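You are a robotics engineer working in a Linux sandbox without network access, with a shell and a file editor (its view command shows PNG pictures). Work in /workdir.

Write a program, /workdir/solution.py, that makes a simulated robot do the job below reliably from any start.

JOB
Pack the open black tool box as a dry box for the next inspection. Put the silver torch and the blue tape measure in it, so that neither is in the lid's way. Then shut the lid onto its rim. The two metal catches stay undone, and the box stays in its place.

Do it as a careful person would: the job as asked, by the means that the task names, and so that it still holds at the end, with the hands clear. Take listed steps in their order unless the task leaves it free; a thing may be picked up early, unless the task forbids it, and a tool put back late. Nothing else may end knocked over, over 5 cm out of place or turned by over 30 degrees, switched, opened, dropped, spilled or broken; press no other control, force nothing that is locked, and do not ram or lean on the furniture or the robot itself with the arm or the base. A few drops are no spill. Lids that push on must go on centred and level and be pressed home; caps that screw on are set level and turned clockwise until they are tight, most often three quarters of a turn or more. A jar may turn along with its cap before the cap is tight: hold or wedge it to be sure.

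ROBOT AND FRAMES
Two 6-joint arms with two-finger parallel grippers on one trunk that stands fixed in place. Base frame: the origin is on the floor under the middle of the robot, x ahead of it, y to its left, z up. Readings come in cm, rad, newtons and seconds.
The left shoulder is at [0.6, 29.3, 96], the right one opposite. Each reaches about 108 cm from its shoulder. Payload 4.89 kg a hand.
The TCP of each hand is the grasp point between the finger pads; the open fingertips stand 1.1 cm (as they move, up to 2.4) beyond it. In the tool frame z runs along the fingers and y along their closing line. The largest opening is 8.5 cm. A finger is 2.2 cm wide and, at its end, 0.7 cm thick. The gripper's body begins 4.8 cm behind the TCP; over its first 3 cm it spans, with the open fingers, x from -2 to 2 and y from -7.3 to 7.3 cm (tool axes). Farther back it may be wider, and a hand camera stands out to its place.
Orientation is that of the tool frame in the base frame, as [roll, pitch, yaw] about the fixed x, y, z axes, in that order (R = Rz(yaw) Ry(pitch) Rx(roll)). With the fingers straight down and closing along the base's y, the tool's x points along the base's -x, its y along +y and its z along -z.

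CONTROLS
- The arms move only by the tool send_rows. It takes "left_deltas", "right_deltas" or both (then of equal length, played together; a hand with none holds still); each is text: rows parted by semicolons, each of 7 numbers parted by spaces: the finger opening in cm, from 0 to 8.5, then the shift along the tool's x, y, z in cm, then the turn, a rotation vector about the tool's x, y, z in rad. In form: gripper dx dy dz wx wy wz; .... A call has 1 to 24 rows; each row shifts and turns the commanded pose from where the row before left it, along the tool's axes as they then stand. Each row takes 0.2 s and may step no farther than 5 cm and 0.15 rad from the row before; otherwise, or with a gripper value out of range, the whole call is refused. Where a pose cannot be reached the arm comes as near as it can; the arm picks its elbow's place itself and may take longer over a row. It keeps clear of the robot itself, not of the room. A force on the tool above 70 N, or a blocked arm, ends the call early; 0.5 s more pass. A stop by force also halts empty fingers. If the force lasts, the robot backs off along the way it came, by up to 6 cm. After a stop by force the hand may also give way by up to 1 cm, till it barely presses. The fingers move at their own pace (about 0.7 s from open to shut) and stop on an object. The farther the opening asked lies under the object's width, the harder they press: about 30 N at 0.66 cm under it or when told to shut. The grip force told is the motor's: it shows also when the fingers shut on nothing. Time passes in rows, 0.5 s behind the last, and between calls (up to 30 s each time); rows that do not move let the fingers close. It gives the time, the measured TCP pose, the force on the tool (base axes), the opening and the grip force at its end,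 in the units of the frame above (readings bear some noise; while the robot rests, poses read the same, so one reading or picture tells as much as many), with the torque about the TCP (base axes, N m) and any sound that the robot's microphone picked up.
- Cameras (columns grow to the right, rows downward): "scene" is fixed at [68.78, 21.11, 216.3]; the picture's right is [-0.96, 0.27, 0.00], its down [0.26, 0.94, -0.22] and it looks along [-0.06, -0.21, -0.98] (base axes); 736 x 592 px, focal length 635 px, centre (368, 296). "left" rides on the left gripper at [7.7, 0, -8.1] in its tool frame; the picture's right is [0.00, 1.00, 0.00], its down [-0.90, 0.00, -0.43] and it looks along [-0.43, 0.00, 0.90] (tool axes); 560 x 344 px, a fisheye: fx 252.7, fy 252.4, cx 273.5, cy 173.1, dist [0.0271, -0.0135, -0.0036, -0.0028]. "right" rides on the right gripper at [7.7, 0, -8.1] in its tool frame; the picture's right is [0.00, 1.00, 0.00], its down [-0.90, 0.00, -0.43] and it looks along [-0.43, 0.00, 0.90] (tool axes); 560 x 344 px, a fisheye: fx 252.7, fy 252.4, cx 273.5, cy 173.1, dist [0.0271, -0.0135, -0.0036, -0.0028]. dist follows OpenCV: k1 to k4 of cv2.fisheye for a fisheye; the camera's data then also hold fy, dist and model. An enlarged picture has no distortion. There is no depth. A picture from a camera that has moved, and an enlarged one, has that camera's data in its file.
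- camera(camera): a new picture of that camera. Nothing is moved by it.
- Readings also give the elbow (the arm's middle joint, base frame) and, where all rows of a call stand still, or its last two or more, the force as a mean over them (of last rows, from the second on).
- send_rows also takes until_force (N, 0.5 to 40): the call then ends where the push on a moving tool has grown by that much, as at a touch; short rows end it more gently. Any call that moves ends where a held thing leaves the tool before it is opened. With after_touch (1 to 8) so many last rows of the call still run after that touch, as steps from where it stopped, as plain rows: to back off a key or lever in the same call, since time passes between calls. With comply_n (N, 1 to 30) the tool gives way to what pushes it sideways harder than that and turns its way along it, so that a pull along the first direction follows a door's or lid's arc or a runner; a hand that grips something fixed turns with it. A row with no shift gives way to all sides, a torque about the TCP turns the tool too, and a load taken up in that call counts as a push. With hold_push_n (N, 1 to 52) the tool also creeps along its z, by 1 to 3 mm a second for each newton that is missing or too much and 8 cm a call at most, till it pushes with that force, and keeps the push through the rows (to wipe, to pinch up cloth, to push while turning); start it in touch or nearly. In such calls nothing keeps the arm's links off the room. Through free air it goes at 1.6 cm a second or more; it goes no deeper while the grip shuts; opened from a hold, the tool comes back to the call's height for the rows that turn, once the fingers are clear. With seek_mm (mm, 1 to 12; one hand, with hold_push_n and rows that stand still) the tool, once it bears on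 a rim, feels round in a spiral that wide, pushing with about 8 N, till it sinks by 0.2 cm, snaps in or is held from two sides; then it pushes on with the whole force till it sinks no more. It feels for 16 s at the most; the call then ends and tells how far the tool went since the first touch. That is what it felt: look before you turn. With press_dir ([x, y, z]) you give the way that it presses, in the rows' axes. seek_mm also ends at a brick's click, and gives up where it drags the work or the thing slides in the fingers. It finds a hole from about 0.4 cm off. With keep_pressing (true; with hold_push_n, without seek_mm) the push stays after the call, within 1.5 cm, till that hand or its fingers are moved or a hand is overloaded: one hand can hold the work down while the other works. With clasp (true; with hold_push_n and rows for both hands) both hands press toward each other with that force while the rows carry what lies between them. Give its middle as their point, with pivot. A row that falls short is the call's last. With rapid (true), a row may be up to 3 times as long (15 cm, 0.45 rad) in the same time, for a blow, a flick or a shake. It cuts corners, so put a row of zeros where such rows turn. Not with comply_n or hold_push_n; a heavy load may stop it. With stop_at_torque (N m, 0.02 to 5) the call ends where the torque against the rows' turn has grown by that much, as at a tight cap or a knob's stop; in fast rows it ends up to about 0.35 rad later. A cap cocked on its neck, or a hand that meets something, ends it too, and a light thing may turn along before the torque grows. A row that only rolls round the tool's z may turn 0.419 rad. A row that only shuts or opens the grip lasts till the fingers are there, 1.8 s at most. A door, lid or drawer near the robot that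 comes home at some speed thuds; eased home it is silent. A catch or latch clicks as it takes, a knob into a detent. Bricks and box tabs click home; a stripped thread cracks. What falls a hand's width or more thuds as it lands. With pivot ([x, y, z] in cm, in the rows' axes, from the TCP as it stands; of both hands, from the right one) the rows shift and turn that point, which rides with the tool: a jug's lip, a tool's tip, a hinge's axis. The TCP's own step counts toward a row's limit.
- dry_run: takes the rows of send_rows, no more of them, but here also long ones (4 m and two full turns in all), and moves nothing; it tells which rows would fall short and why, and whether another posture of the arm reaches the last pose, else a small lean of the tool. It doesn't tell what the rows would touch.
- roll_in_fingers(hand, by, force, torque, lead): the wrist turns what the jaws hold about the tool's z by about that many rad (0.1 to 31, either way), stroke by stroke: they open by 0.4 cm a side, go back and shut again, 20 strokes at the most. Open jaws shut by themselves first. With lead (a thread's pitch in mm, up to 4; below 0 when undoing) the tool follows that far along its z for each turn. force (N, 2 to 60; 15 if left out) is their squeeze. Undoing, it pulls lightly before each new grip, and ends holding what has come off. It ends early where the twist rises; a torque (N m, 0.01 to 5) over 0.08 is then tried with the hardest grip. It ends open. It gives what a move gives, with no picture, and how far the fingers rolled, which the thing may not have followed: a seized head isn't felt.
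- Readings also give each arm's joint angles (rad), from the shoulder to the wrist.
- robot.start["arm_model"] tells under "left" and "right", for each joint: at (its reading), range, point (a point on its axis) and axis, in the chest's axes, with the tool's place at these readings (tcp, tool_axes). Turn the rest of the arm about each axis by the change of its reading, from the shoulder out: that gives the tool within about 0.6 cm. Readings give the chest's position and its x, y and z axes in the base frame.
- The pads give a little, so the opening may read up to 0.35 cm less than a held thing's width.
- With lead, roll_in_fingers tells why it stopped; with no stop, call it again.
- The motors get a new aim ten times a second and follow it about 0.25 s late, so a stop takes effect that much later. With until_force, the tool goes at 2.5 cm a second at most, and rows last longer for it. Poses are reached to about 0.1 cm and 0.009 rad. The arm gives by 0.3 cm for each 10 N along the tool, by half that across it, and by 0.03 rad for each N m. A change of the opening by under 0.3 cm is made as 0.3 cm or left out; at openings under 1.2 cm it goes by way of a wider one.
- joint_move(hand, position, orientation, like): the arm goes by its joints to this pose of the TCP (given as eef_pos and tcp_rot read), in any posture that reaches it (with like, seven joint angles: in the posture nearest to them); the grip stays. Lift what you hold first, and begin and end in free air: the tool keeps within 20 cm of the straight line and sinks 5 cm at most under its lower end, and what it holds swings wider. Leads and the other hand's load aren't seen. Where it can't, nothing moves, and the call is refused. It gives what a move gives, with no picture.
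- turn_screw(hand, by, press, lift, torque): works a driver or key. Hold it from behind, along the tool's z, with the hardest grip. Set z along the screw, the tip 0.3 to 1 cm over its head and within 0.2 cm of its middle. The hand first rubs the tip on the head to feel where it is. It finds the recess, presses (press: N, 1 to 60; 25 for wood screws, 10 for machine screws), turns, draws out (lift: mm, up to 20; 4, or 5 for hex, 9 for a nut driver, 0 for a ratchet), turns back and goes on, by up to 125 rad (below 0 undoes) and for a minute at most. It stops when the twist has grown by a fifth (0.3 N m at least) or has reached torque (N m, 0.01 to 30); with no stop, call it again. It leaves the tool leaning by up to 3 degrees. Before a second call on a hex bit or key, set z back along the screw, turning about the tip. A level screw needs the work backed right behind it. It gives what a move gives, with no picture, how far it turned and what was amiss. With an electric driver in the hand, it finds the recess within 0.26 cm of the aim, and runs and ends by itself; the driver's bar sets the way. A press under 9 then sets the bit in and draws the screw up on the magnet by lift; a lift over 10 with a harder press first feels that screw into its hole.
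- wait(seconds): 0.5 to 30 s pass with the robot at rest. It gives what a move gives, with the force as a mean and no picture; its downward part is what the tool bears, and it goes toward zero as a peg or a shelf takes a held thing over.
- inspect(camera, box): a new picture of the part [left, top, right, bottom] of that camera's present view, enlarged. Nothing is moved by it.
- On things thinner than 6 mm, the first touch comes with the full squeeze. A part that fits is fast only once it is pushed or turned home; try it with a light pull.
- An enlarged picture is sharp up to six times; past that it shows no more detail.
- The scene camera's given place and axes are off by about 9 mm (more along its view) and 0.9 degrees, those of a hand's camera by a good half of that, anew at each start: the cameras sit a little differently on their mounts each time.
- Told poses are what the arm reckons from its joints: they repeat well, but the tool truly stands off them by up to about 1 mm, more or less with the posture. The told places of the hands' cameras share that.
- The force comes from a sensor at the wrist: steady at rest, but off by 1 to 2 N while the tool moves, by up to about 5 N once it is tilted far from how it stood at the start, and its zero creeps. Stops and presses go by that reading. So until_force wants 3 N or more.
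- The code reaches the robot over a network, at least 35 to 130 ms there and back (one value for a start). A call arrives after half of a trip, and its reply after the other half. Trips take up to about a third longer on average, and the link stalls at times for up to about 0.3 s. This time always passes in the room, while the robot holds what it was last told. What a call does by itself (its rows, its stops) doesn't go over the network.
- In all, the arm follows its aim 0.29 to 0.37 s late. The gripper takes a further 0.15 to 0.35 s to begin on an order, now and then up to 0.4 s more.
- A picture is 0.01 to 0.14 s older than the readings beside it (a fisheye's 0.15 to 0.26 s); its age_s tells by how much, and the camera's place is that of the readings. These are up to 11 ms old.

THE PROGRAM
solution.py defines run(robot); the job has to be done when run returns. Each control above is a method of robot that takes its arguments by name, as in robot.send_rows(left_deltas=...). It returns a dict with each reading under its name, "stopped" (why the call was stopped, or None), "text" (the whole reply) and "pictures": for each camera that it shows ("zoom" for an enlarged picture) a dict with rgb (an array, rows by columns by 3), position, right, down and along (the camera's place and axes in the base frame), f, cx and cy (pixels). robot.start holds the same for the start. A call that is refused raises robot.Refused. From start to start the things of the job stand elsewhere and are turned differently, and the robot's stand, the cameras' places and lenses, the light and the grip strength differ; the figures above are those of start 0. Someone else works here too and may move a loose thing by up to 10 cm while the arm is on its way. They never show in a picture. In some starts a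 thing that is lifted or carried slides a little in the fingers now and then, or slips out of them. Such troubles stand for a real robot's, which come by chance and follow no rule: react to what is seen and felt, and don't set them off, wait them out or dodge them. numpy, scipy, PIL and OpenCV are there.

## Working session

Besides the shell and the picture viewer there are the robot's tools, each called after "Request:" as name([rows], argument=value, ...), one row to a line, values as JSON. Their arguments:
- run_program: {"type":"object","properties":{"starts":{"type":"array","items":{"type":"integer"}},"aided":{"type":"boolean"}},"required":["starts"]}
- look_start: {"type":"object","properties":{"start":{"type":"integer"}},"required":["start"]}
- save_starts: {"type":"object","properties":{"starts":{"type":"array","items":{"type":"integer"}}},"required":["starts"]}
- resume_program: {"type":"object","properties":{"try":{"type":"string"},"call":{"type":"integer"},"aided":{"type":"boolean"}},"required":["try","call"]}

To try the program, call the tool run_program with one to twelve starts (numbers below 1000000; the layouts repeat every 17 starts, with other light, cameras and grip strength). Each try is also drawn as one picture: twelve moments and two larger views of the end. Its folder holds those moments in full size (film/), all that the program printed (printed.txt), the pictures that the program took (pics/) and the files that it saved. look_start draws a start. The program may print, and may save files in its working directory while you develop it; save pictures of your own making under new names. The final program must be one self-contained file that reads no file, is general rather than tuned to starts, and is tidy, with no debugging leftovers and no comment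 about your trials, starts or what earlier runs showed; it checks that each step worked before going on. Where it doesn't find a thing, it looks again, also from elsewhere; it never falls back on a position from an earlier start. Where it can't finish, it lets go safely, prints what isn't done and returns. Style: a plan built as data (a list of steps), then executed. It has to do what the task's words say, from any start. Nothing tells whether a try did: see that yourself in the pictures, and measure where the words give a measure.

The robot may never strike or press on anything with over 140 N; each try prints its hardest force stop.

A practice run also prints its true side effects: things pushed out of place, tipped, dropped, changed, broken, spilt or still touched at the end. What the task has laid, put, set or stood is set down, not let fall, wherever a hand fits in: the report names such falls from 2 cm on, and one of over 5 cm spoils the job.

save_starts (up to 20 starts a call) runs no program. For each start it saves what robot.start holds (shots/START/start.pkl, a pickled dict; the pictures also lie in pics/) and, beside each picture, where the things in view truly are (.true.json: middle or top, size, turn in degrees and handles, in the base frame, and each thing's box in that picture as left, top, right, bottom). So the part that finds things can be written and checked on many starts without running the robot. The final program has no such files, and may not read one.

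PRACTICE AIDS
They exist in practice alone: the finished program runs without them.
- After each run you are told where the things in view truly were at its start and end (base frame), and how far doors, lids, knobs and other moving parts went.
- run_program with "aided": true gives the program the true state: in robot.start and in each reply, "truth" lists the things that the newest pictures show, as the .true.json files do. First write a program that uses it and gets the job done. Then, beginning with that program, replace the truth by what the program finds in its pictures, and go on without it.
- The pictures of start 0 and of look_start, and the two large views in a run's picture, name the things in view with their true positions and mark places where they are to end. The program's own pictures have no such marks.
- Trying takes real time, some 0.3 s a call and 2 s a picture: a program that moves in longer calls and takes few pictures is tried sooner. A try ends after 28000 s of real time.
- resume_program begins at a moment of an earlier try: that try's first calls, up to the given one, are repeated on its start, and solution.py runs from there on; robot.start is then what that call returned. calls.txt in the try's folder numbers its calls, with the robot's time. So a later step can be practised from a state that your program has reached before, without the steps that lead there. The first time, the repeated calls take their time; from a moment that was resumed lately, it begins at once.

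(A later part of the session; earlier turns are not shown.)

```bash
cd /workdir; ls; wc -l src/*.py; cat dev/build.sh; cat dev/hook.py; cat src/80_job.py
```

```text
dev
pics
runs
shots
solution.py
src
start0
view
   23 src/00_head.py
   82 src/10_geometry.py
  134 src/20_shapes.py
   97 src/30_arm.py
  142 src/40_room.py
  143 src/50_grasp.py
  115 src/55_lid.py
  124 src/60_view.py
  106 src/65_findbox.py
   73 src/67_findthings.py
   64 src/68_clutter.py
  104 src/70_body.py
   52 src/75_eyes.py
  272 src/80_job.py
 1531 total
#!/bin/bash
cd /workdir; cat src/[0-9]*.py > dev/lib.py; cp dev/lib.py solution.py; for f in "$@"; do cat $f >> solution.py; done


# ---- dev hook
import pickle as _pickle, time as _time, traceback as _tb
class _Spy:
    def __init__(s, robot):
        s._r = robot; s.start = robot.start; s.Refused = robot.Refused; s.log = []
    def __getattr__(s, name):
        f = getattr(s._r, name)
        def call(**kw):
            r = f(**kw); s.log.append((name, kw, r))
            if r.get('stopped'): print('   [stopped]', len(s.log), r['stopped'])
            if 'heard' in r.get('text', ''): print('   [heard]', len(s.log), [l for l in r['text'].split('\n') if 'heard' in l])
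            return r
        return call
_run = run
def run(robot):
    np.set_printoptions(precision=2, suppress=True, linewidth=160)
    spy = _Spy(robot); t = _time.process_time()
    try: _run(spy)
    except Exception: print(_tb.format_exc())
    print('cpu %.1f calls %d' % (_time.process_time() - t, len(spy.log)))
    _pickle.dump((robot.start, spy.log), open('log.pkl', 'wb'))
# ---------------------------------------------------------------- the job

BENCH_TILES = grid([56, 82], [-52, -26, 0, 26, 52])
BOX_FITS = 0.5     # share of the box's outline that has to be found in the pictures


def nearer_side(point):
    return SIDES[int(point[1] < 0)]


class Job:
    """The steps of the job, with all that is known of the scene."""

    def __init__(self, robot):
        self.room = Room()
        self.body = Body(robot, self.room)
        self.eyes = Eyes(self.body)
        self.box_views = []
        self.packed = set()

    # ---- the box

    def measure_box(self):
        """Find the box from afar, then fit it and the cameras' mounts to views from several sides."""
        room, body, eyes = self.room, self.body, self.eyes
        views = eyes.first_views()
        room.box, support = find_box(views, eyes.mounts.values())
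        for side in SIDES:
            body.park(side)
        views.append(eyes.look("scene"))
        for distances in ([40, 48], [56, 62]):
            if support < BOX_FITS + 0.1:
                views += [view for side in SIDES for view in eyes.look_round(side, np.array([70, 0, room.bench]), [68], 2)]
                room.box, support = find_box(views, eyes.mounts.values())
            if support >= BOX_FITS:
                for side in SIDES:
                    views += eyes.look_round(side, placed(room.box, [[0, 3, 10]])[0], distances, 3)
                room.box, support = fit_box(views, room.box, LID_OPEN, (2, 1.2, 0.6, 0.3, 0.3), eyes.mounts.values())
            if support >= BOX_FITS:
                self.box_views = views
                print(f"box at {room.box[:3, 3].round(1)}, {support:.0%} of its outline fits")
                return
        raise Trouble("the open box was not found")

    def box_has_moved(self, views):
        """Whether fresh views show the box off its known place; if so, it is measured anew."""
        room = self.room
        here = outline_support(views, room.box, room.lid)
        box, there = fit_box(views, room.box, room.lid, (2, 1, 0.5, 0.3))
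        print(f"   box check {here:.2f} {there:.2f}", (box - room.box)[:3, 3].round(2))
        if here < 0.25:
            box, there = max((fit_box(views, guess, room.lid, (4, 3, 2, 1, 0.5)) for guess in [box] + box_guesses(views)),
                             key=lambda fit: fit[1])
        if there < max(here + 0.15, BOX_FITS) or np.abs(placed(box - room.box, [[20, 0, 0], [-20, 0, 0]])).max() < 0.4:
            return False
        room.box = box
        print(f"the box has moved to {box[:3, 3].round(1)}")
        return True

    # ---- finding the things

    def find_things(self):
        close = [view for name in FORMS for view in self.locate(name, self.box_views)]
        self.room.clutter = Clutter(self.room, self.box_views + close)

    def locate(self, name, views):
        """Find a thing on the bench or in the box, and make sure of it from near by; gives the near views."""
        room, eyes = self.room, self.eyes
        room.things.pop(name, None)
        self.packed.discard(name)
        for stations in ([], [(62, -35), (62, 35)], [(70, -55), (70, -15), (70, 15), (70, 55)]):
            if stations:
                views = [view for x, y in stations
                         for view in eyes.look_round(nearer_side([x, y]), np.array([x, y, room.bench]), [40, 48], 2)]
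            candidates = find_thing(room, views, name, BENCH_TILES, 14)
            inside = find_thing(room, views, name, placed(room.box, [[-9, 0, 0], [9, 0, 0]]), 12, True)
            tried = []
            for seen in sorted(candidates + inside, key=lambda seen: -seen.score):
                if seen.score < 0.5 * seen.form.sure or any(np.linalg.norm(seen.place - place) < 8 for place in tried):
                    continue
                tried.append(seen.place)
                in_box = room.in_box(seen.place)
                close = eyes.look_round(nearer_side(seen.place), seen.place + 2 * UP, [25, 32, 40], 2, True)
                if any(self.sight(name, [view], seen.place, in_box) for view in reversed(close)):
                    return close
        raise Trouble(f"the {name} was not found")

    def sight(self, name, views, near, in_box):
        """Look for a thing near a place in these views, and note where it is if it is there for sure."""
        seen = find_thing(self.room, views, name, [near], 13, in_box)[0]
        print(f"   {name} in_box={in_box} at {seen.place.round(1)} yaw {np.degrees(yaw_of(seen.pose)):.0f} score {seen.score:.2f}")
        if seen.sure and self.room.in_box(seen.place) == in_box:
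            self.room.things[name] = seen
            if in_box:
                self.packed.add(name)
            return True
        return False

    def search_again(self, name):
        for side in SIDES:
            self.body.park(side)
        self.room.clutter.add(self.room, self.locate(name, [self.eyes.look("scene")]))

    # ---- packing

    def pack_next(self):
        """Put a thing into the box; the one on its open side goes first, which makes room there."""
        waiting = [name for name in FORMS if name not in self.packed]
        if not waiting:
            return
        name = min(waiting, key=lambda name: local(self.room.box, self.room.things[name].place)[1])
        for _ in range(10):
            move = plan_move(self.room, self.body.arms, name)
            if move is None:
                raise Trouble(f"neither arm has a free way to take the {name} to the box")
            print(f"   plan {move[0].side} {move[0].cost:.2f} {move[1].cost:.2f} to {move[1].rest[:3, 3].round(1)}")
            if not self.move_thing(name, *move):
                self.search_again(name)
            if name in self.packed:
                print(f"the {name} is in the box")
                return
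        raise Trouble(f"the {name} could not be brought into the box")

    def move_thing(self, name, pick, drop):
        """One go at a planned move; gives whether it is known afterwards where the thing is."""
        body, room, side = self.body, self.room, pick.side
        planned = room.things[name]
        if body.travel(side, pick.way[-1]) or body.follow(side, pick.way[:WAY_POSES - 1:-1], pick.opening, step=2.5):
            return self.back_out(pick, False)
        seen = find_thing(room, [self.eyes.look(side)], name, [planned.place], 13)[0]
        off = np.linalg.norm(seen.place - planned.place)
        print(f"   standoff: off {off:.2f} score {seen.score:.2f}")
        if not seen.sure and (off > 1.5 or seen.score < 0.5 * seen.form.sure):
            return self.back_out(pick, False)
        if seen.sure:
            room.things[name] = seen
            way = seen.pose @ np.linalg.inv(planned.pose) @ pick.way
            if (seen.form is not planned.form or off > 1.5 or np.cos(yaw_of(seen.pose) - yaw_of(planned.pose)) < 0.985
                    or room.strain(body.arms[side], way[None], pick.opening, ignore=name)[0] > pick.cost + 0.7):
                return self.back_out(pick, True)
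            pick.way = way
        if not self.take(name, pick):
            return self.back_out(pick, False)
        return self.deliver(name, pick, drop)

    def back_out(self, reach, known):
        """Open the hand and take it back along its way to free air."""
        body, side = self.body, reach.side
        nearest = np.linalg.norm(reach.way[:, :3, 3] - body.pose(side)[:3, 3], axis=1)
        if nearest.min() < 5:
            if body.asked[side] < reach.opening:
                body.grip(side, reach.opening)
            body.follow(side, reach.way[min(nearest.argmin() + 1, len(nearest) - 1):], step=1.5)
        return known

    def take(self, name, pick):
        """Go round the thing with the fingers, see that it is still there, and grip it."""
        body, side, planned = self.body, pick.side, self.room.things[name]
        if body.follow(side, pick.way[WAY_POSES::-1], until_force=8):
            return False
        seen = find_thing(self.room, [self.eyes.look(side)], name, [planned.place], 11)[0]
        print(f"   at grip: off {np.linalg.norm(seen.place - planned.place):.2f} score {seen.score:.2f}")
        if seen.sure and np.linalg.norm(seen.place - planned.place) > 1.8:
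            return False
        body.grip(side, 0)
        print(f"   width {body.width(side):.2f} force {body.force(side)}")
        return self.holds(side, planned.form)

    def holds(self, side, form):
        return self.body.asked[side] == 0 and abs(self.body.width(side) - form.width) < 1.1

    def deliver(self, name, pick, drop):
        """Carry the gripped thing to its rest and set it down there; gives whether it was then seen there."""
        body, room, side = self.body, self.room, pick.side
        form = room.things.pop(name).form
        load, in_box = carried(pick.held, form.balls), room.in_box(drop.rest[:3, 3])
        body.follow(side, pick.way[1:], step=1.2)
        for _ in range(4):
            if not self.holds(side, form):
                break
            if not body.travel(side, drop.way[-1], load):
                if not self.box_has_moved([self.eyes.look(side), self.eyes.look("scene")]):
                    if self.set_down(drop, form):
                        self.back_out(drop, True)
                        return self.sight(name, [self.eyes.look(side)], drop.rest[:3, 3], in_box)
                    body.follow(side, drop.way[-1:], step=1.5)
            arm = body.arms[side]
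            rests = rests_in_box(room, arm, form) if in_box else rests_on_bench(room, body.arms, name, form)
            drop = plan_set_down(room, arm, name, form, pick.held, *rests, body.joints(side))
            if drop is None:
                break
        if self.holds(side, form):
            raise Trouble(f"the {name} could not be set down")
        print(f"the {name} has slipped out of the fingers")
        body.grip(side, FULL_OPENING)
        return False

    def set_down(self, drop, form):
        """Lower the held thing till it bears on the ground; gives whether it does."""
        body, side, contact = self.body, drop.side, drop.way[0]
        way = np.concatenate([drop.way[:0:-1], shifted(contact, np.outer([0.9, -1.5], UP))])
        body.follow(side, way, step=0.5, until_force=11)
        off = body.pose(side)[:3, 3] - contact[:3, 3]
        print(f"   set down off {off.round(2)} force {body.force(side)} width {body.width(side)}")
        return self.holds(side, form) and np.linalg.norm(off) < 3

    # ---- the lid

    def check_contents(self):
        """See from above that both things lie on the box's floor, well under its rim."""
        for name in FORMS:
            place = self.room.things[name].place
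            views = self.eyes.look_round(nearer_side(place), place + 2 * UP, [32, 40], 1, True)
            if not self.sight(name, views, place, True):
                self.search_again(name)
                self.pack_next()

    def shut_lid(self):
        body, room = self.body, self.room
        for _ in range(3):
            plan = plan_lid(room, body.arms)
            if plan is None:
                raise Trouble("neither arm has a free way to shut the lid")
            side, make, arguments = plan
            print("   lid plan", side, make.__name__, np.round(arguments, 2))
            way = make(room.box, *arguments)
            if body.travel(side, way[0].poses[0]) or self.box_has_moved([self.eyes.look(side), self.eyes.look("scene")]):
                continue
            for stretch in way:
                pace = LID_PACES[stretch.kind]
                if stretch.kind in ("pinch", "release"):
                    stopped = body.grip(side, stretch.openings[-1])
                else:
                    stopped = body.follow(side, stretch.poses, stretch.openings, **pace)
                print(f"   {stretch.kind}: {stopped} force {body.force(side)} width {body.width(side)} off {(body.pose(side) - stretch.poses[-1])[:3, 3].round(2)}",
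                      [t.get("now") for t in body.reading.get("truth", []) if t["name"] == "tool box lid"])
            room.lid = 0.0
            return

    def finish(self):
        for side in SIDES:
            self.body.park(side)
        print(outline_support([self.eyes.look("scene")], self.room.box, 0.0))

    def let_go(self):
        pass


LID_PACES = {"reach": dict(step=1.0, until_force=8), "hook": dict(step=0.4), "swing": dict(step=0.8, angle=0.05),
             "land": dict(step=0.15, until_force=8), "leave": dict(step=1.0), "pinch": {}, "release": {}}

PLAN = [
    ("find and measure the open box", Job.measure_box),
    ("find the torch and the tape measure", Job.find_things),
    ("put the first of the two into the box", Job.pack_next),
    ("put the second into the box", Job.pack_next),
    ("see that both lie inside, under the rim", Job.check_contents),
    ("shut the lid onto its rim", Job.shut_lid),
    ("take the hands clear", Job.finish),
]


def run(robot):
    job = Job(robot)
    for number, (label, step) in enumerate(PLAN):
        try:
            step(job)
        except (Trouble, robot.Refused) as trouble:
            job.let_go()
            print(f"Stopped: {trouble}. Not done: " + "; ".join(label for label, _ in PLAN[number:]) + ".")
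            return
        print("done:", label)
```

```bash
cd /workdir; cat src/00_head.py src/10_geometry.py src/20_shapes.py src/30_arm.py src/40_room.py
```

```text
"""Pack the torch and the tape measure into the tool box and ease its lid shut.

Lengths are in cm and angles in rad. A pose is a 4x4 matrix in the robot's base frame.
"""

from dataclasses import dataclass

import cv2
import numpy as np
from scipy import ndimage
from scipy.sparse import csr_matrix
from scipy.sparse.csgraph import dijkstra
from scipy.spatial.distance import cdist
from scipy.spatial.transform import Rotation

SIDES = ("left", "right")
FULL_OPENING = 8.5


class Trouble(Exception):
    """A step cannot be finished."""


# ---------------------------------------------------------------- geometry

UP = np.array([0.0, 0.0, 1.0])


def unit(v):
    v = np.asarray(v, float)
    return v / (np.linalg.norm(v, axis=-1, keepdims=True) + 1e-12)


def dot(a, b):
    return np.sum(a * b, axis=-1)


def turn(axis, angle):
    """Rotation matrices about an axis (or axes) by an angle (or angles)."""
    return Rotation.from_rotvec(unit(axis) * np.asarray(angle, float)[..., None]).as_matrix()


def frame(origin=(0, 0, 0), axes=np.eye(3)):
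    """4x4 poses from origins and 3x3 axes; both may be stacks."""
    origin, axes = np.asarray(origin, float), np.asarray(axes, float)
    pose = np.zeros(np.broadcast_shapes(origin.shape[:-1], axes.shape[:-2]) + (4, 4))
    pose[..., :3, :3], pose[..., :3, 3], pose[..., 3, 3] = axes, origin, 1.0
    return pose


def standing(x, y, z, yaw):
    """The pose of something that stands level."""
    return frame(np.stack(np.broadcast_arrays(x, y, z), -1), turn(UP, yaw))


def yaw_of(pose):
    return np.arctan2(pose[1, 0], pose[0, 0])


def axes_from(z, x):
    """Right-handed axes with the given z, and with x as near as can be to the given x."""
    z = unit(z)
    x = unit(x - z * dot(x, z)[..., None])
    return np.stack([x, np.cross(z, x), np.broadcast_to(z, x.shape)], -1)


def placed(pose, points):
    """Points of a frame (or of each frame of a stack) in the frame's parent."""
    return np.asarray(points, float) @ np.swapaxes(pose[..., :3, :3], -1, -2) + pose[..., None, :3, 3]


def carried(pose, balls):
    """The same for balls, given as x, y, z and radius."""
    centres = placed(pose, balls[..., :3])
    return np.concatenate([centres, np.broadcast_to(balls[..., 3:], centres.shape[:-1] + (1,))], -1)


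def local(pose, points):
    return (points - pose[:3, 3]) @ pose[:3, :3]


def shifted(pose, by):
    return frame(pose[..., :3, 3] + by, pose[..., :3, :3])


def between(a, b, step=1.0, angle=0.05):
    """Evenly spaced poses on the straight way from a to b, both included."""
    spin = Rotation.from_matrix(a[:3, :3].T @ b[:3, :3]).as_rotvec()
    way = b[:3, 3] - a[:3, 3]
    count = int(np.ceil(max(np.linalg.norm(way) / step, np.linalg.norm(spin) / angle, 1)))
    part = np.linspace(0, 1, count + 1)[:, None]
    return frame(a[:3, 3] + part * way, a[:3, :3] @ Rotation.from_rotvec(part * spin).as_matrix())


def grid(*axes):
    """All combinations of the values given, one to a row."""
    return np.stack(np.meshgrid(*axes, indexing="ij"), -1).reshape(-1, len(axes)).astype(float)


def block_distance(points, low, high):
    """Signed distance from points to an axis-parallel block."""
    out = np.maximum(np.subtract(low, points), np.subtract(points, high))
    return np.linalg.norm(np.maximum(out, 0), axis=-1) + np.minimum(out.max(-1), 0)


# ---------------------------------------------------------------- shapes of the things

# Box frame: origin under its middle, x along the hinge, y towards the hinge, z up.
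# Lid frame: origin on the hinge, axes as those of the box while the lid is shut.
BOX_X, BOX_Y, BOX_Z = 19.92, 10.35, 12.05
WALL = 0.4
HINGE = np.array([0.0, 10.6, 12.4])
LID_OPEN = np.radians(105)
LID_FRONT, LID_DEPTH = -20.97, 5.37
TAB_FRONT, TAB_UNDER, TAB_TOP = -22.25, 0.25, 0.95
BAR = np.array([0.0, -10.6, 8.65])
BAR_WIDTH = 1.25
CATCH_X = 11.2


def lid_pose(box, angle):
    return box @ frame(HINGE, turn([-1, 0, 0], angle))


def body_distance(points):
    """Distance from points of the box frame to its walls and catches."""
    outer = block_distance(points, [-BOX_X, -BOX_Y, 0], [BOX_X, BOX_Y, BOX_Z])
    inner = block_distance(points, [WALL - BOX_X, WALL - BOX_Y, -99], [BOX_X - WALL, BOX_Y - WALL, 99])
    folded = np.concatenate([np.abs(points[..., :1]), points[..., 1:]], -1)
    catch = block_distance(folded, [CATCH_X - 2.3, -15.5, 6.8], [CATCH_X + 2.3, -BOX_Y, 10.0])
    return np.minimum(np.maximum(outer, -inner), catch)


def lid_distance(points):
    """Distance from points of the lid frame to the lid with its tabs and handle."""
    outer = block_distance(points, [-BOX_X, LID_FRONT, 0], [BOX_X, -0.2, LID_DEPTH])
    inner = block_distance(points, [WALL - BOX_X, LID_FRONT + WALL, -99], [BOX_X - WALL, -0.6, LID_DEPTH - WALL])
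    tabs = block_distance(points, [-13.6, TAB_FRONT, 0], [13.6, LID_FRONT, 1.2])
    handle = block_distance(points, [-7.5, BAR[1] - 0.7, LID_DEPTH], [7.5, BAR[1] + 0.7, BAR[2] + 0.7])
    return np.minimum(np.maximum(outer, -inner), np.minimum(tabs, handle))


def rounded_slab(half_x, half_y, radius, z, middle_y=0.0):
    """Corners of a level rectangle with rounded corners."""
    angle = np.linspace(0, np.pi / 2, 5)
    quarter = np.column_stack([half_x + radius * (np.cos(angle) - 1), half_y + radius * (np.sin(angle) - 1), 0 * angle])
    return np.vstack([quarter * [sx, sy, 0] for sx in (-1, 1) for sy in (-1, 1)]) + [0, middle_y, z]


def box_parts(box, angle, margin=0.0):
    """The box and its lid as two convex parts."""
    def slabs(layers, middle_y):
        return np.vstack([rounded_slab(BOX_X + margin - inset, BOX_Y + margin - inset, 1.25, z, middle_y) for inset, z in layers])

    body = slabs([(0.19, 0), (0, BOX_Z + margin)], 0)
    lid = slabs([(0, 0.08 - margin), (0, LID_DEPTH + margin - 0.27), (0.3, LID_DEPTH + margin)], LID_FRONT + BOX_Y)
    return [placed(box, body), placed(lid_pose(box, angle), lid)]


def box_fittings(box, angle):
    """Roomy convex parts round the catches, the carry handle and the lid's tabs."""
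    catches = [placed(box, grid([x - 3, x + 3], [-16.0, -BOX_Y], [6.3, 10.6])) for x in (-CATCH_X, CATCH_X)]
    on_lid = [grid([-8.3, 8.3], [-11.8, -9.4], [LID_DEPTH, 9.7])]
    on_lid += [grid([x - half, x + half], [TAB_FRONT - 0.3, LID_FRONT], [0, 1.4]) for x, half in ((0, 3.7), (-CATCH_X, 2.6), (CATCH_X, 2.6))]
    return catches + [placed(lid_pose(box, angle), part) for part in on_lid]


@dataclass
class Form:
    """One way in which a thing rests. Its frame lies under its middle, with z up; the jaws close along y."""

    balls: np.ndarray      # x, y, z and radius of the balls that fill it
    parts: list            # convex parts as (corners, whether the part has the thing's colour)
    colour: str
    sure: float            # the score from which a match in the pictures is this thing
    holds: list            # points to put between the pads
    width: float           # across the jaws
    pitches: tuple         # leans of the hand about the jaws' closing line, in degrees
    rolls: tuple           # leans of the hand about the thing's x, in degrees
    round: bool = False    # it keeps its pose when it is gripped with a roll


def ring(centre, radius, first, second):
    angle = np.linspace(0, 2 * np.pi, 16, endpoint=False)[:, None]
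    return centre + radius * (np.cos(angle) * first + np.sin(angle) * second)


def torch_form():
    """The torch, lying with its head at +x. Its flanks mirror the bench, so only its core looks silver."""
    def axis(x):
        return np.array([x, 0, 1.93 + 0.055 * x])

    def radius(x):
        return np.interp(x, [2.6, 4.6], [1.5, 2.2])

    def core(*stations):
        return np.vstack([ring(axis(x) + 0.15 * radius(x) * UP, 0.7 * radius(x), [0, 1, 0], UP) for x in stations]), True

    balls = np.array([[*axis(x), radius(x) + 0.15] for x in (-7, -5, -3, -1, 1, 3, 5, 6.8)])
    return Form(balls, [core(-8.2, 2.6), core(2.6, 4.6, 8.2)], "silver", 0.6, [axis(-2.0), axis(-4.0)], 3.0,
                (0, 15, -15, 30, -30, 45, -45, 55, -55), (0, 10, -10, 20, -20, 30, -30), round=True)


def tape_forms():
    """The tape measure standing on its sole, and lying on either cheek."""
    hub, x, y = np.array([-0.25, 0, 3.35]), np.array([1.0, 0, 0]), np.array([0, 1.0, 0])
    case = np.vstack([ring(hub + side * y, 3.3, x, UP) for side in (-1.5, 1.5)] + [grid([0, 3.55], [-1.5, 1.5], [0, 2.5])])
    parts = [(case, False), (ring(hub + 3.45 * unit(0.85 * x + UP), 0.9, y, unit(x - 0.85 * UP)), True)]
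    parts += [(np.vstack([ring(hub + side * k * y, 2.7, x, UP) for k in (1.55, 1.9)]), True) for side in (-1, 1)]
    balls = np.column_stack([grid([-1.7, 1.7], [0], [2.0, 4.8]), np.full(4, 2.15)])
    forms = [Form(balls, parts, "blue", 0.35, [hub + 0.25 * UP], 3.9, (0, 15, -15, 30, -30, 45, -45, 60, -60), (0, 8, -8, 16, -16))]
    for side in (-1, 1):
        lying = frame([0, side * hub[2], 2.0], turn(x, side * np.pi / 2))
        forms.append(Form(carried(lying, balls), [(placed(lying, corners), blue) for corners, blue in parts], "blue", 0.35,
                          [np.array([0, 0, 2.0])], 6.7, (0, 15, -15, 30, -30, 45, -45), (0,)))
    return forms


FORMS = {"torch": [torch_form()], "tape measure": tape_forms()}


@dataclass
class Sighting:
    form: Form
    pose: np.ndarray
    score: float = 0.0

    def balls(self):
        return carried(self.pose, self.form.balls)

    @property
    def place(self):
        return self.pose[:3, 3]

    @property
    def sure(self):
        return self.score >= self.form.sure


# ---------------------------------------------------------------- the robot's body

FINGER_BALLS = 26
HAND_BALLS = 52
CAMERA_IN_TOOL = frame([7.7, 0, -8.1], axes_from(np.array([-0.43, 0, 0.9]), np.array([0.0, 1, 0])))


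def fingertip(opening):
    """How far the fingertips stand beyond the TCP."""
    return np.sqrt(5.7 ** 2 - (np.asarray(opening) / 2 - 0.6) ** 2) - 3.3


def hand_balls(opening):
    """Balls (x, y, z, radius) that fill the gripper, in the tool frame: fingers first, then the rest."""
    half, tip = np.asarray(opening, float) / 2, fingertip(opening)
    finger = [(x, half + 0.35, tip - 0.35, 0.35) for x in (-0.8, 0, 0.8)]
    finger += [(x, half + 0.65, tip - back, 0.65) for x in (-0.5, 0.5) for back in (1.3, 2.3, 3.3)]
    finger += [(x, half + y, tip - back, 1.0) for x in (-0.7, 0.7) for y, back in ((1.0, 4.5), (2.3, 5.1))]
    knee_y, knee_z = np.interp(half, [0, 2.5, 4.25], [5.6, 6.4, 6.3]), -6.5 - 0.6 * half
    links = [(0, (half + 2.4) * (1 - k) + knee_y * k, (tip - 5.1) * (1 - k) + knee_z * k, 0.95) for k in (0.35, 0.7, 1)]
    links += [(x, 0.6 * (half + 0.7) + 0.52, 0.6 * (tip - 4.4) - 3.2, 0.9) for x in (-1.1, 1.1)]
    links += [(0, 1.0, -6.8, 2.0), (0, 2.4, -8.8, 2.1), (0, 4.8, -8.5, 1.2), (-4.2, 0.8, -9.8, 1.7), (-4.2, 0.8, -11.5, 1.7)]
    trunk = [(8.1, 0, -10.3, 2.3), (5.3, 0, -12, 1.3)] + [(0, 0, z, 4.1) for z in (-12.3, -15, -18, -21)]
    balls = [(x, s * y, z, r) for part in (finger, links) for s in (-1, 1) for x, y, z, r in part] + trunk
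    return np.stack([np.stack(np.broadcast_arrays(half, *ball)[1:], -1) for ball in balls], -2)


class Arm:
    """Closed-form kinematics of one arm in its starting posture (elbow up); the right arm mirrors the left."""

    def __init__(self, side, start):
        model = start["arm_model"][side]
        point, axis = np.array(model["point"]), np.array(model["axis"])
        across = np.eye(3) - np.outer(axis[1], axis[1])
        self.side = side
        self.mirror = np.array([1.0, 1.0 if side == "left" else -1.0, 1.0])
        self.base = (point[0] + start["chest position"]) * self.mirror
        self.upper = np.linalg.norm(across @ (point[3] - point[1]))
        self.fore = np.linalg.norm(across @ (point[4] - point[3]))
        self.offset = abs((point[5] - point[0]) @ axis[1])
        link = (point[6] - point[5]) @ axis[5]
        self.link = abs(link)
        self.hand = np.linalg.norm(model["tcp"] - point[5] - link * axis[5])
        self.limits = np.delete(model["range"], 2, 0) + [0.1, -0.1]
        self.limits[2, 0] = 0.3               # the elbow never quite straight
        self.limits[4] = 0.3, np.pi - 0.3     # the wrist clear of its singular postures

    def forward(self, joints):
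        """The tool's poses and the balls that fill the arm's links."""
        q = np.moveaxis(np.asarray(joints, float)[..., None], -2, 0)
        out = np.concatenate([np.cos(q[0]), -np.sin(q[0]), 0 * q[0]], -1)
        side = np.cross(UP, out)

        def pitched(angle):
            return out * np.sin(angle) + UP * np.cos(angle)

        elbow = self.base + self.upper * pitched(q[1])
        wrist = elbow + self.fore * pitched(q[1] + q[2])
        link = pitched(q[1] + q[2] - q[3] + np.pi / 2)
        bend = wrist - self.offset * side
        centre = bend + self.link * link
        z = pitched(q[1] + q[2] - q[3] + np.pi) * np.sin(q[4]) - side * np.cos(q[4])
        x = np.cross(z, link) * np.sin(q[5]) - link * np.cos(q[5])
        balls = [(self.base + k * (elbow - self.base) - 13.8 * side, 6.3) for k in (0.4, 0.6, 0.8, 1)]
        balls += [(elbow - k * side, 6.3) for k in (0, 7)]
        balls += [(elbow + k * (wrist - elbow) - 0.7 * side, 4.4) for k in np.linspace(0.2, 0.9, 8)]
        balls += [(wrist - k * side, 4.8) for k in (-1.5, 2, 6)]
        balls += [(bend + k * link, 4.6) for k in (-2, 1.5, 5.5)]
        balls += [(centre + k * z, 4.6) for k in (-2, 1)]
        balls = np.stack([np.concatenate([at * self.mirror, 0 * q[0] + r], -1) for at, r in balls], -2)
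        return frame((centre + self.hand * z) * self.mirror, axes_from(z * self.mirror, x * self.mirror)), balls

    def inverse(self, poses):
        """Joint angles for tool poses; NaN where they are out of reach."""
        z, x = poses[..., :3, 2] * self.mirror, poses[..., :3, 0] * self.mirror
        centre = poses[..., :3, 3] * self.mirror - self.hand * z - self.base
        with np.errstate(invalid="ignore"):
            radius = np.hypot(centre[..., 0], centre[..., 1])
            q0 = -np.arctan2(centre[..., 1], centre[..., 0]) - np.arcsin(self.offset / radius)
            out = np.stack([np.cos(q0), -np.sin(q0), 0 * q0], -1)
            side = np.cross(UP, out)
            q4 = np.arccos(-dot(z, side))
            link = unit(np.cross(z, side))
            wrist = centre - self.link * link
            far, high = dot(wrist, out), wrist[..., 2]
            q2 = np.arccos((far ** 2 + high ** 2 - self.upper ** 2 - self.fore ** 2) / (2 * self.upper * self.fore))
        q1 = np.arctan2(far, high) - np.arctan2(self.fore * np.sin(q2), self.upper + self.fore * np.cos(q2))
        q3 = q1 + q2 + np.pi / 2 - np.arctan2(dot(link, out), link[..., 2])
        q3 = (q3 + np.pi / 2) % (2 * np.pi) - np.pi / 2
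        q5 = np.arctan2(dot(x, np.cross(z, link)), -dot(x, link))
        return np.stack([q0, q1, q2, q3, q4, q5], -1)

    def slack(self, joints):
        """How far the joints are from their limits; negative where a posture is not allowed."""
        return np.nan_to_num(np.minimum(joints - self.limits[:, 0], self.limits[:, 1] - joints).min(-1), nan=-1)


# ---------------------------------------------------------------- free space and routes

CRUISE = 13.5     # above the bench: clear of the box's rim and of the things lying about


def squeeze(gap, least, ample):
    """Cost of a gap: none when ample, 1 when least, infinite below that."""
    return np.where(gap < least, np.inf, np.clip((ample - gap) / (ample - least), 0, 1) ** 2)


class Room:
    """What is known of the surroundings."""

    def __init__(self):
        self.box = None
        self.lid = LID_OPEN
        self.things = {}
        self.arms = {}
        self.clutter = None

    @property
    def bench(self):
        return self.box[2, 3]

    def in_box(self, point):
        return bool((np.abs(local(self.box, point)[:2]) < [BOX_X, BOX_Y]).all())

    def box_distance(self, points, lid=None):
        lid = lid_pose(self.box, self.lid if lid is None else lid)
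        return np.minimum(body_distance(local(self.box, points)), lid_distance(placed(np.linalg.inv(lid), points)))

    def gap(self, balls, side, ignore=None, lid=None):
        """Clearance of each ball from the box, the lid, the job's things and the rest of the robot."""
        points = balls[..., :3]
        gap = np.minimum(self.box_distance(points, lid), np.hypot(points[..., 0], points[..., 1]) - 8)
        gap = np.minimum(gap, block_distance(points, [-15, -60, 0], [22, 60, 84]))
        others = [seen.balls() for name, seen in self.things.items() if name != ignore]
        others += [arm + [0, 0, 0, 4] for name, arm in self.arms.items() if name != side]
        others = np.vstack(others)
        nearest = (cdist(points.reshape(-1, 3), others[:, :3]) - others[:, 3]).min(1)
        return np.minimum(gap, nearest.reshape(gap.shape)) - balls[..., 3]

    def height(self, balls):
        """Clearance of each ball over the bench, which begins well ahead of the shoulders."""
        return np.where(balls[..., 0] > 30, balls[..., 2] - balls[..., 3] - self.bench, 99.0)

    def crowding(self, balls):
        """How deep the balls come into the space that other things on the bench may fill."""
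        if self.clutter is None:
            return np.zeros(balls.shape[:-1])
        return np.maximum(1.0 + balls[..., 3] - self.clutter.distance(balls[..., :3]), 0)

    def strain(self, arm, ways, opening, load=None, ignore=None, lid=None, touching=False):
        """Cost of each way (ways x poses x 4 x 4) for the arm; infinite where it collides or cannot reach."""
        cost = np.full(len(ways), np.inf)
        joints = arm.inverse(ways)
        slack = arm.slack(joints).min(-1)
        fit = (slack > 0) & (np.abs(np.diff(np.nan_to_num(joints), axis=-2)).max((-1, -2), initial=0) < 1)
        if not fit.any():
            return cost
        links = arm.forward(joints[fit])[1]
        hand = carried(ways[fit], hand_balls(opening)[..., FINGER_BALLS * touching:, :])
        link_gap = np.minimum(self.gap(links, arm.side, ignore, lid), self.height(links) - 3).min((-1, -2))
        hand_gap = self.gap(hand, arm.side, ignore, lid).min((-1, -2))
        body_height = self.height(hand[..., FINGER_BALLS - HAND_BALLS:, :]).min((-1, -2))
        total = (squeeze(link_gap, 0.6, 4) + squeeze(hand_gap, 0.4, 2.5) + squeeze(body_height, 0.8, 2.5)
                 + 0.5 * squeeze(slack[fit], 0, 0.25)
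                 + 0.6 * self.crowding(hand).max((-1, -2)) + 0.6 * self.crowding(links).max((-1, -2)))
        if load is not None:
            load = np.broadcast_to(load, (len(ways),) + load.shape[-2:])[fit, None]
            total += squeeze(self.gap(carried(ways[fit], load), arm.side, ignore).min((-1, -2)), -0.4, 2.5)
        cost[fit] = total
        return cost

    def fall_risk(self, points):
        """Extra cost of carrying a thing high, or beyond the bench."""
        risk = np.maximum(points[..., 2] - self.bench - CRUISE - 8, 0) / 15
        return risk if self.clutter is None else risk + np.clip(1 - self.clutter.inland(points) / 6, 0, 2)


class RoadMap:
    """Free routes of one arm between two postures; links between postures are checked only when they are wanted."""

    SWAY = np.array([70.0, 70, 50, 30, 25, 8])     # about how far each joint moves the arm, in cm a radian

    def __init__(self, room, arm, start, goal, opening, load=None):
        self.room, self.arm, self.load, self.ends = room, arm, load, np.stack([start, goal])
        self.tool = hand_balls(opening) if load is None else np.vstack([hand_balls(opening), load])
        self.end_gaps = self.assess(self.ends)[0]

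    def assess(self, joints):
        """The least clearance at each posture, and the toll for passing through it."""
        poses, links = self.arm.forward(joints)
        balls = np.concatenate([links, carried(poses, self.tool)], -2)
        gap = np.minimum(self.room.gap(balls, self.arm.side), self.room.height(balls) - CRUISE + 2.5).min(-1)
        toll = 1 + 0.6 * np.clip(4.5 - gap, 0, 3)
        return gap, toll if self.load is None else toll + self.room.fall_risk(poses[..., :3, 3])

    def postures(self, a, b):
        return np.linspace(a, b, int(np.linalg.norm((b - a) * self.SWAY) / 1.2) + 2)

    def search(self, nodes, neighbours, berth):
        """The stops on the cheapest free way from the first node to the second, or None."""
        length, tolls = cdist(nodes * self.SWAY, nodes * self.SWAY), self.assess(nodes)[1]
        near = length <= np.sort(length, 1)[:, min(neighbours, len(nodes) - 1), None]
        near[:2, :2] = True
        cost, checked = np.where(near | near.T, length * np.minimum(tolls[:, None], tolls) + 3, 0), set()
        links = csr_matrix(cost)
        for _ in range(400):
            total, before = dijkstra(links, indices=0, return_predecessors=True)
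            if not np.isfinite(total[1]):
                break
            stops = [1]
            while stops[0] != 0:
                stops.insert(0, before[stops[0]])
            fresh = set(zip(stops, stops[1:])) - checked
            if not fresh:
                return nodes[stops]
            for a, b in fresh:
                joints = self.postures(nodes[a], nodes[b])
                gap, toll = self.assess(joints)
                needed = (self.end_gaps - 0.2 + 0.08 * cdist(joints * self.SWAY, self.ends * self.SWAY)).min(-1)
                free = (gap > np.minimum(needed, berth)).all()
                links[a, b] = links[b, a] = length[a, b] * toll.mean() + 3 if free else np.inf
                checked.update({(a, b), (b, a)})
        return None

    def route(self, trail):
        """Postures along a free way, or None. The arm's trail is part of the map, so that it finds its way back."""
        (start, goal), random = self.ends, np.random.default_rng(0)
        for count, spread, berth in ((400, 0.3, 2.0), (1500, 0.5, 2.0), (2500, 0.6, 1.0)):
            jitter = random.normal(0, spread, (count, 6)) * random.uniform(0.1, 1, (count, 1)) * [1, 1, 1, 0.7, 0.7, 1]
            jitter[:, 3] += jitter[:, 1] + jitter[:, 2]
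            nodes = start + random.uniform(-0.3, 1.3, (count, 1)).clip(0, 1) * (goal - start) + jitter
            nodes = np.vstack([nodes[self.arm.slack(nodes) > 0], *trail[-60:]])
            stops = self.search(np.vstack([self.ends, nodes[self.assess(nodes)[0] > berth + 0.3]]), 14, berth)
            if stops is not None:
                stops = self.search(np.vstack([self.ends, stops[1:-1], (stops[1:] + stops[:-1]) / 2]), 99, berth)
                return np.vstack([self.postures(a, b) for a, b in zip(stops, stops[1:])])
        return None
```

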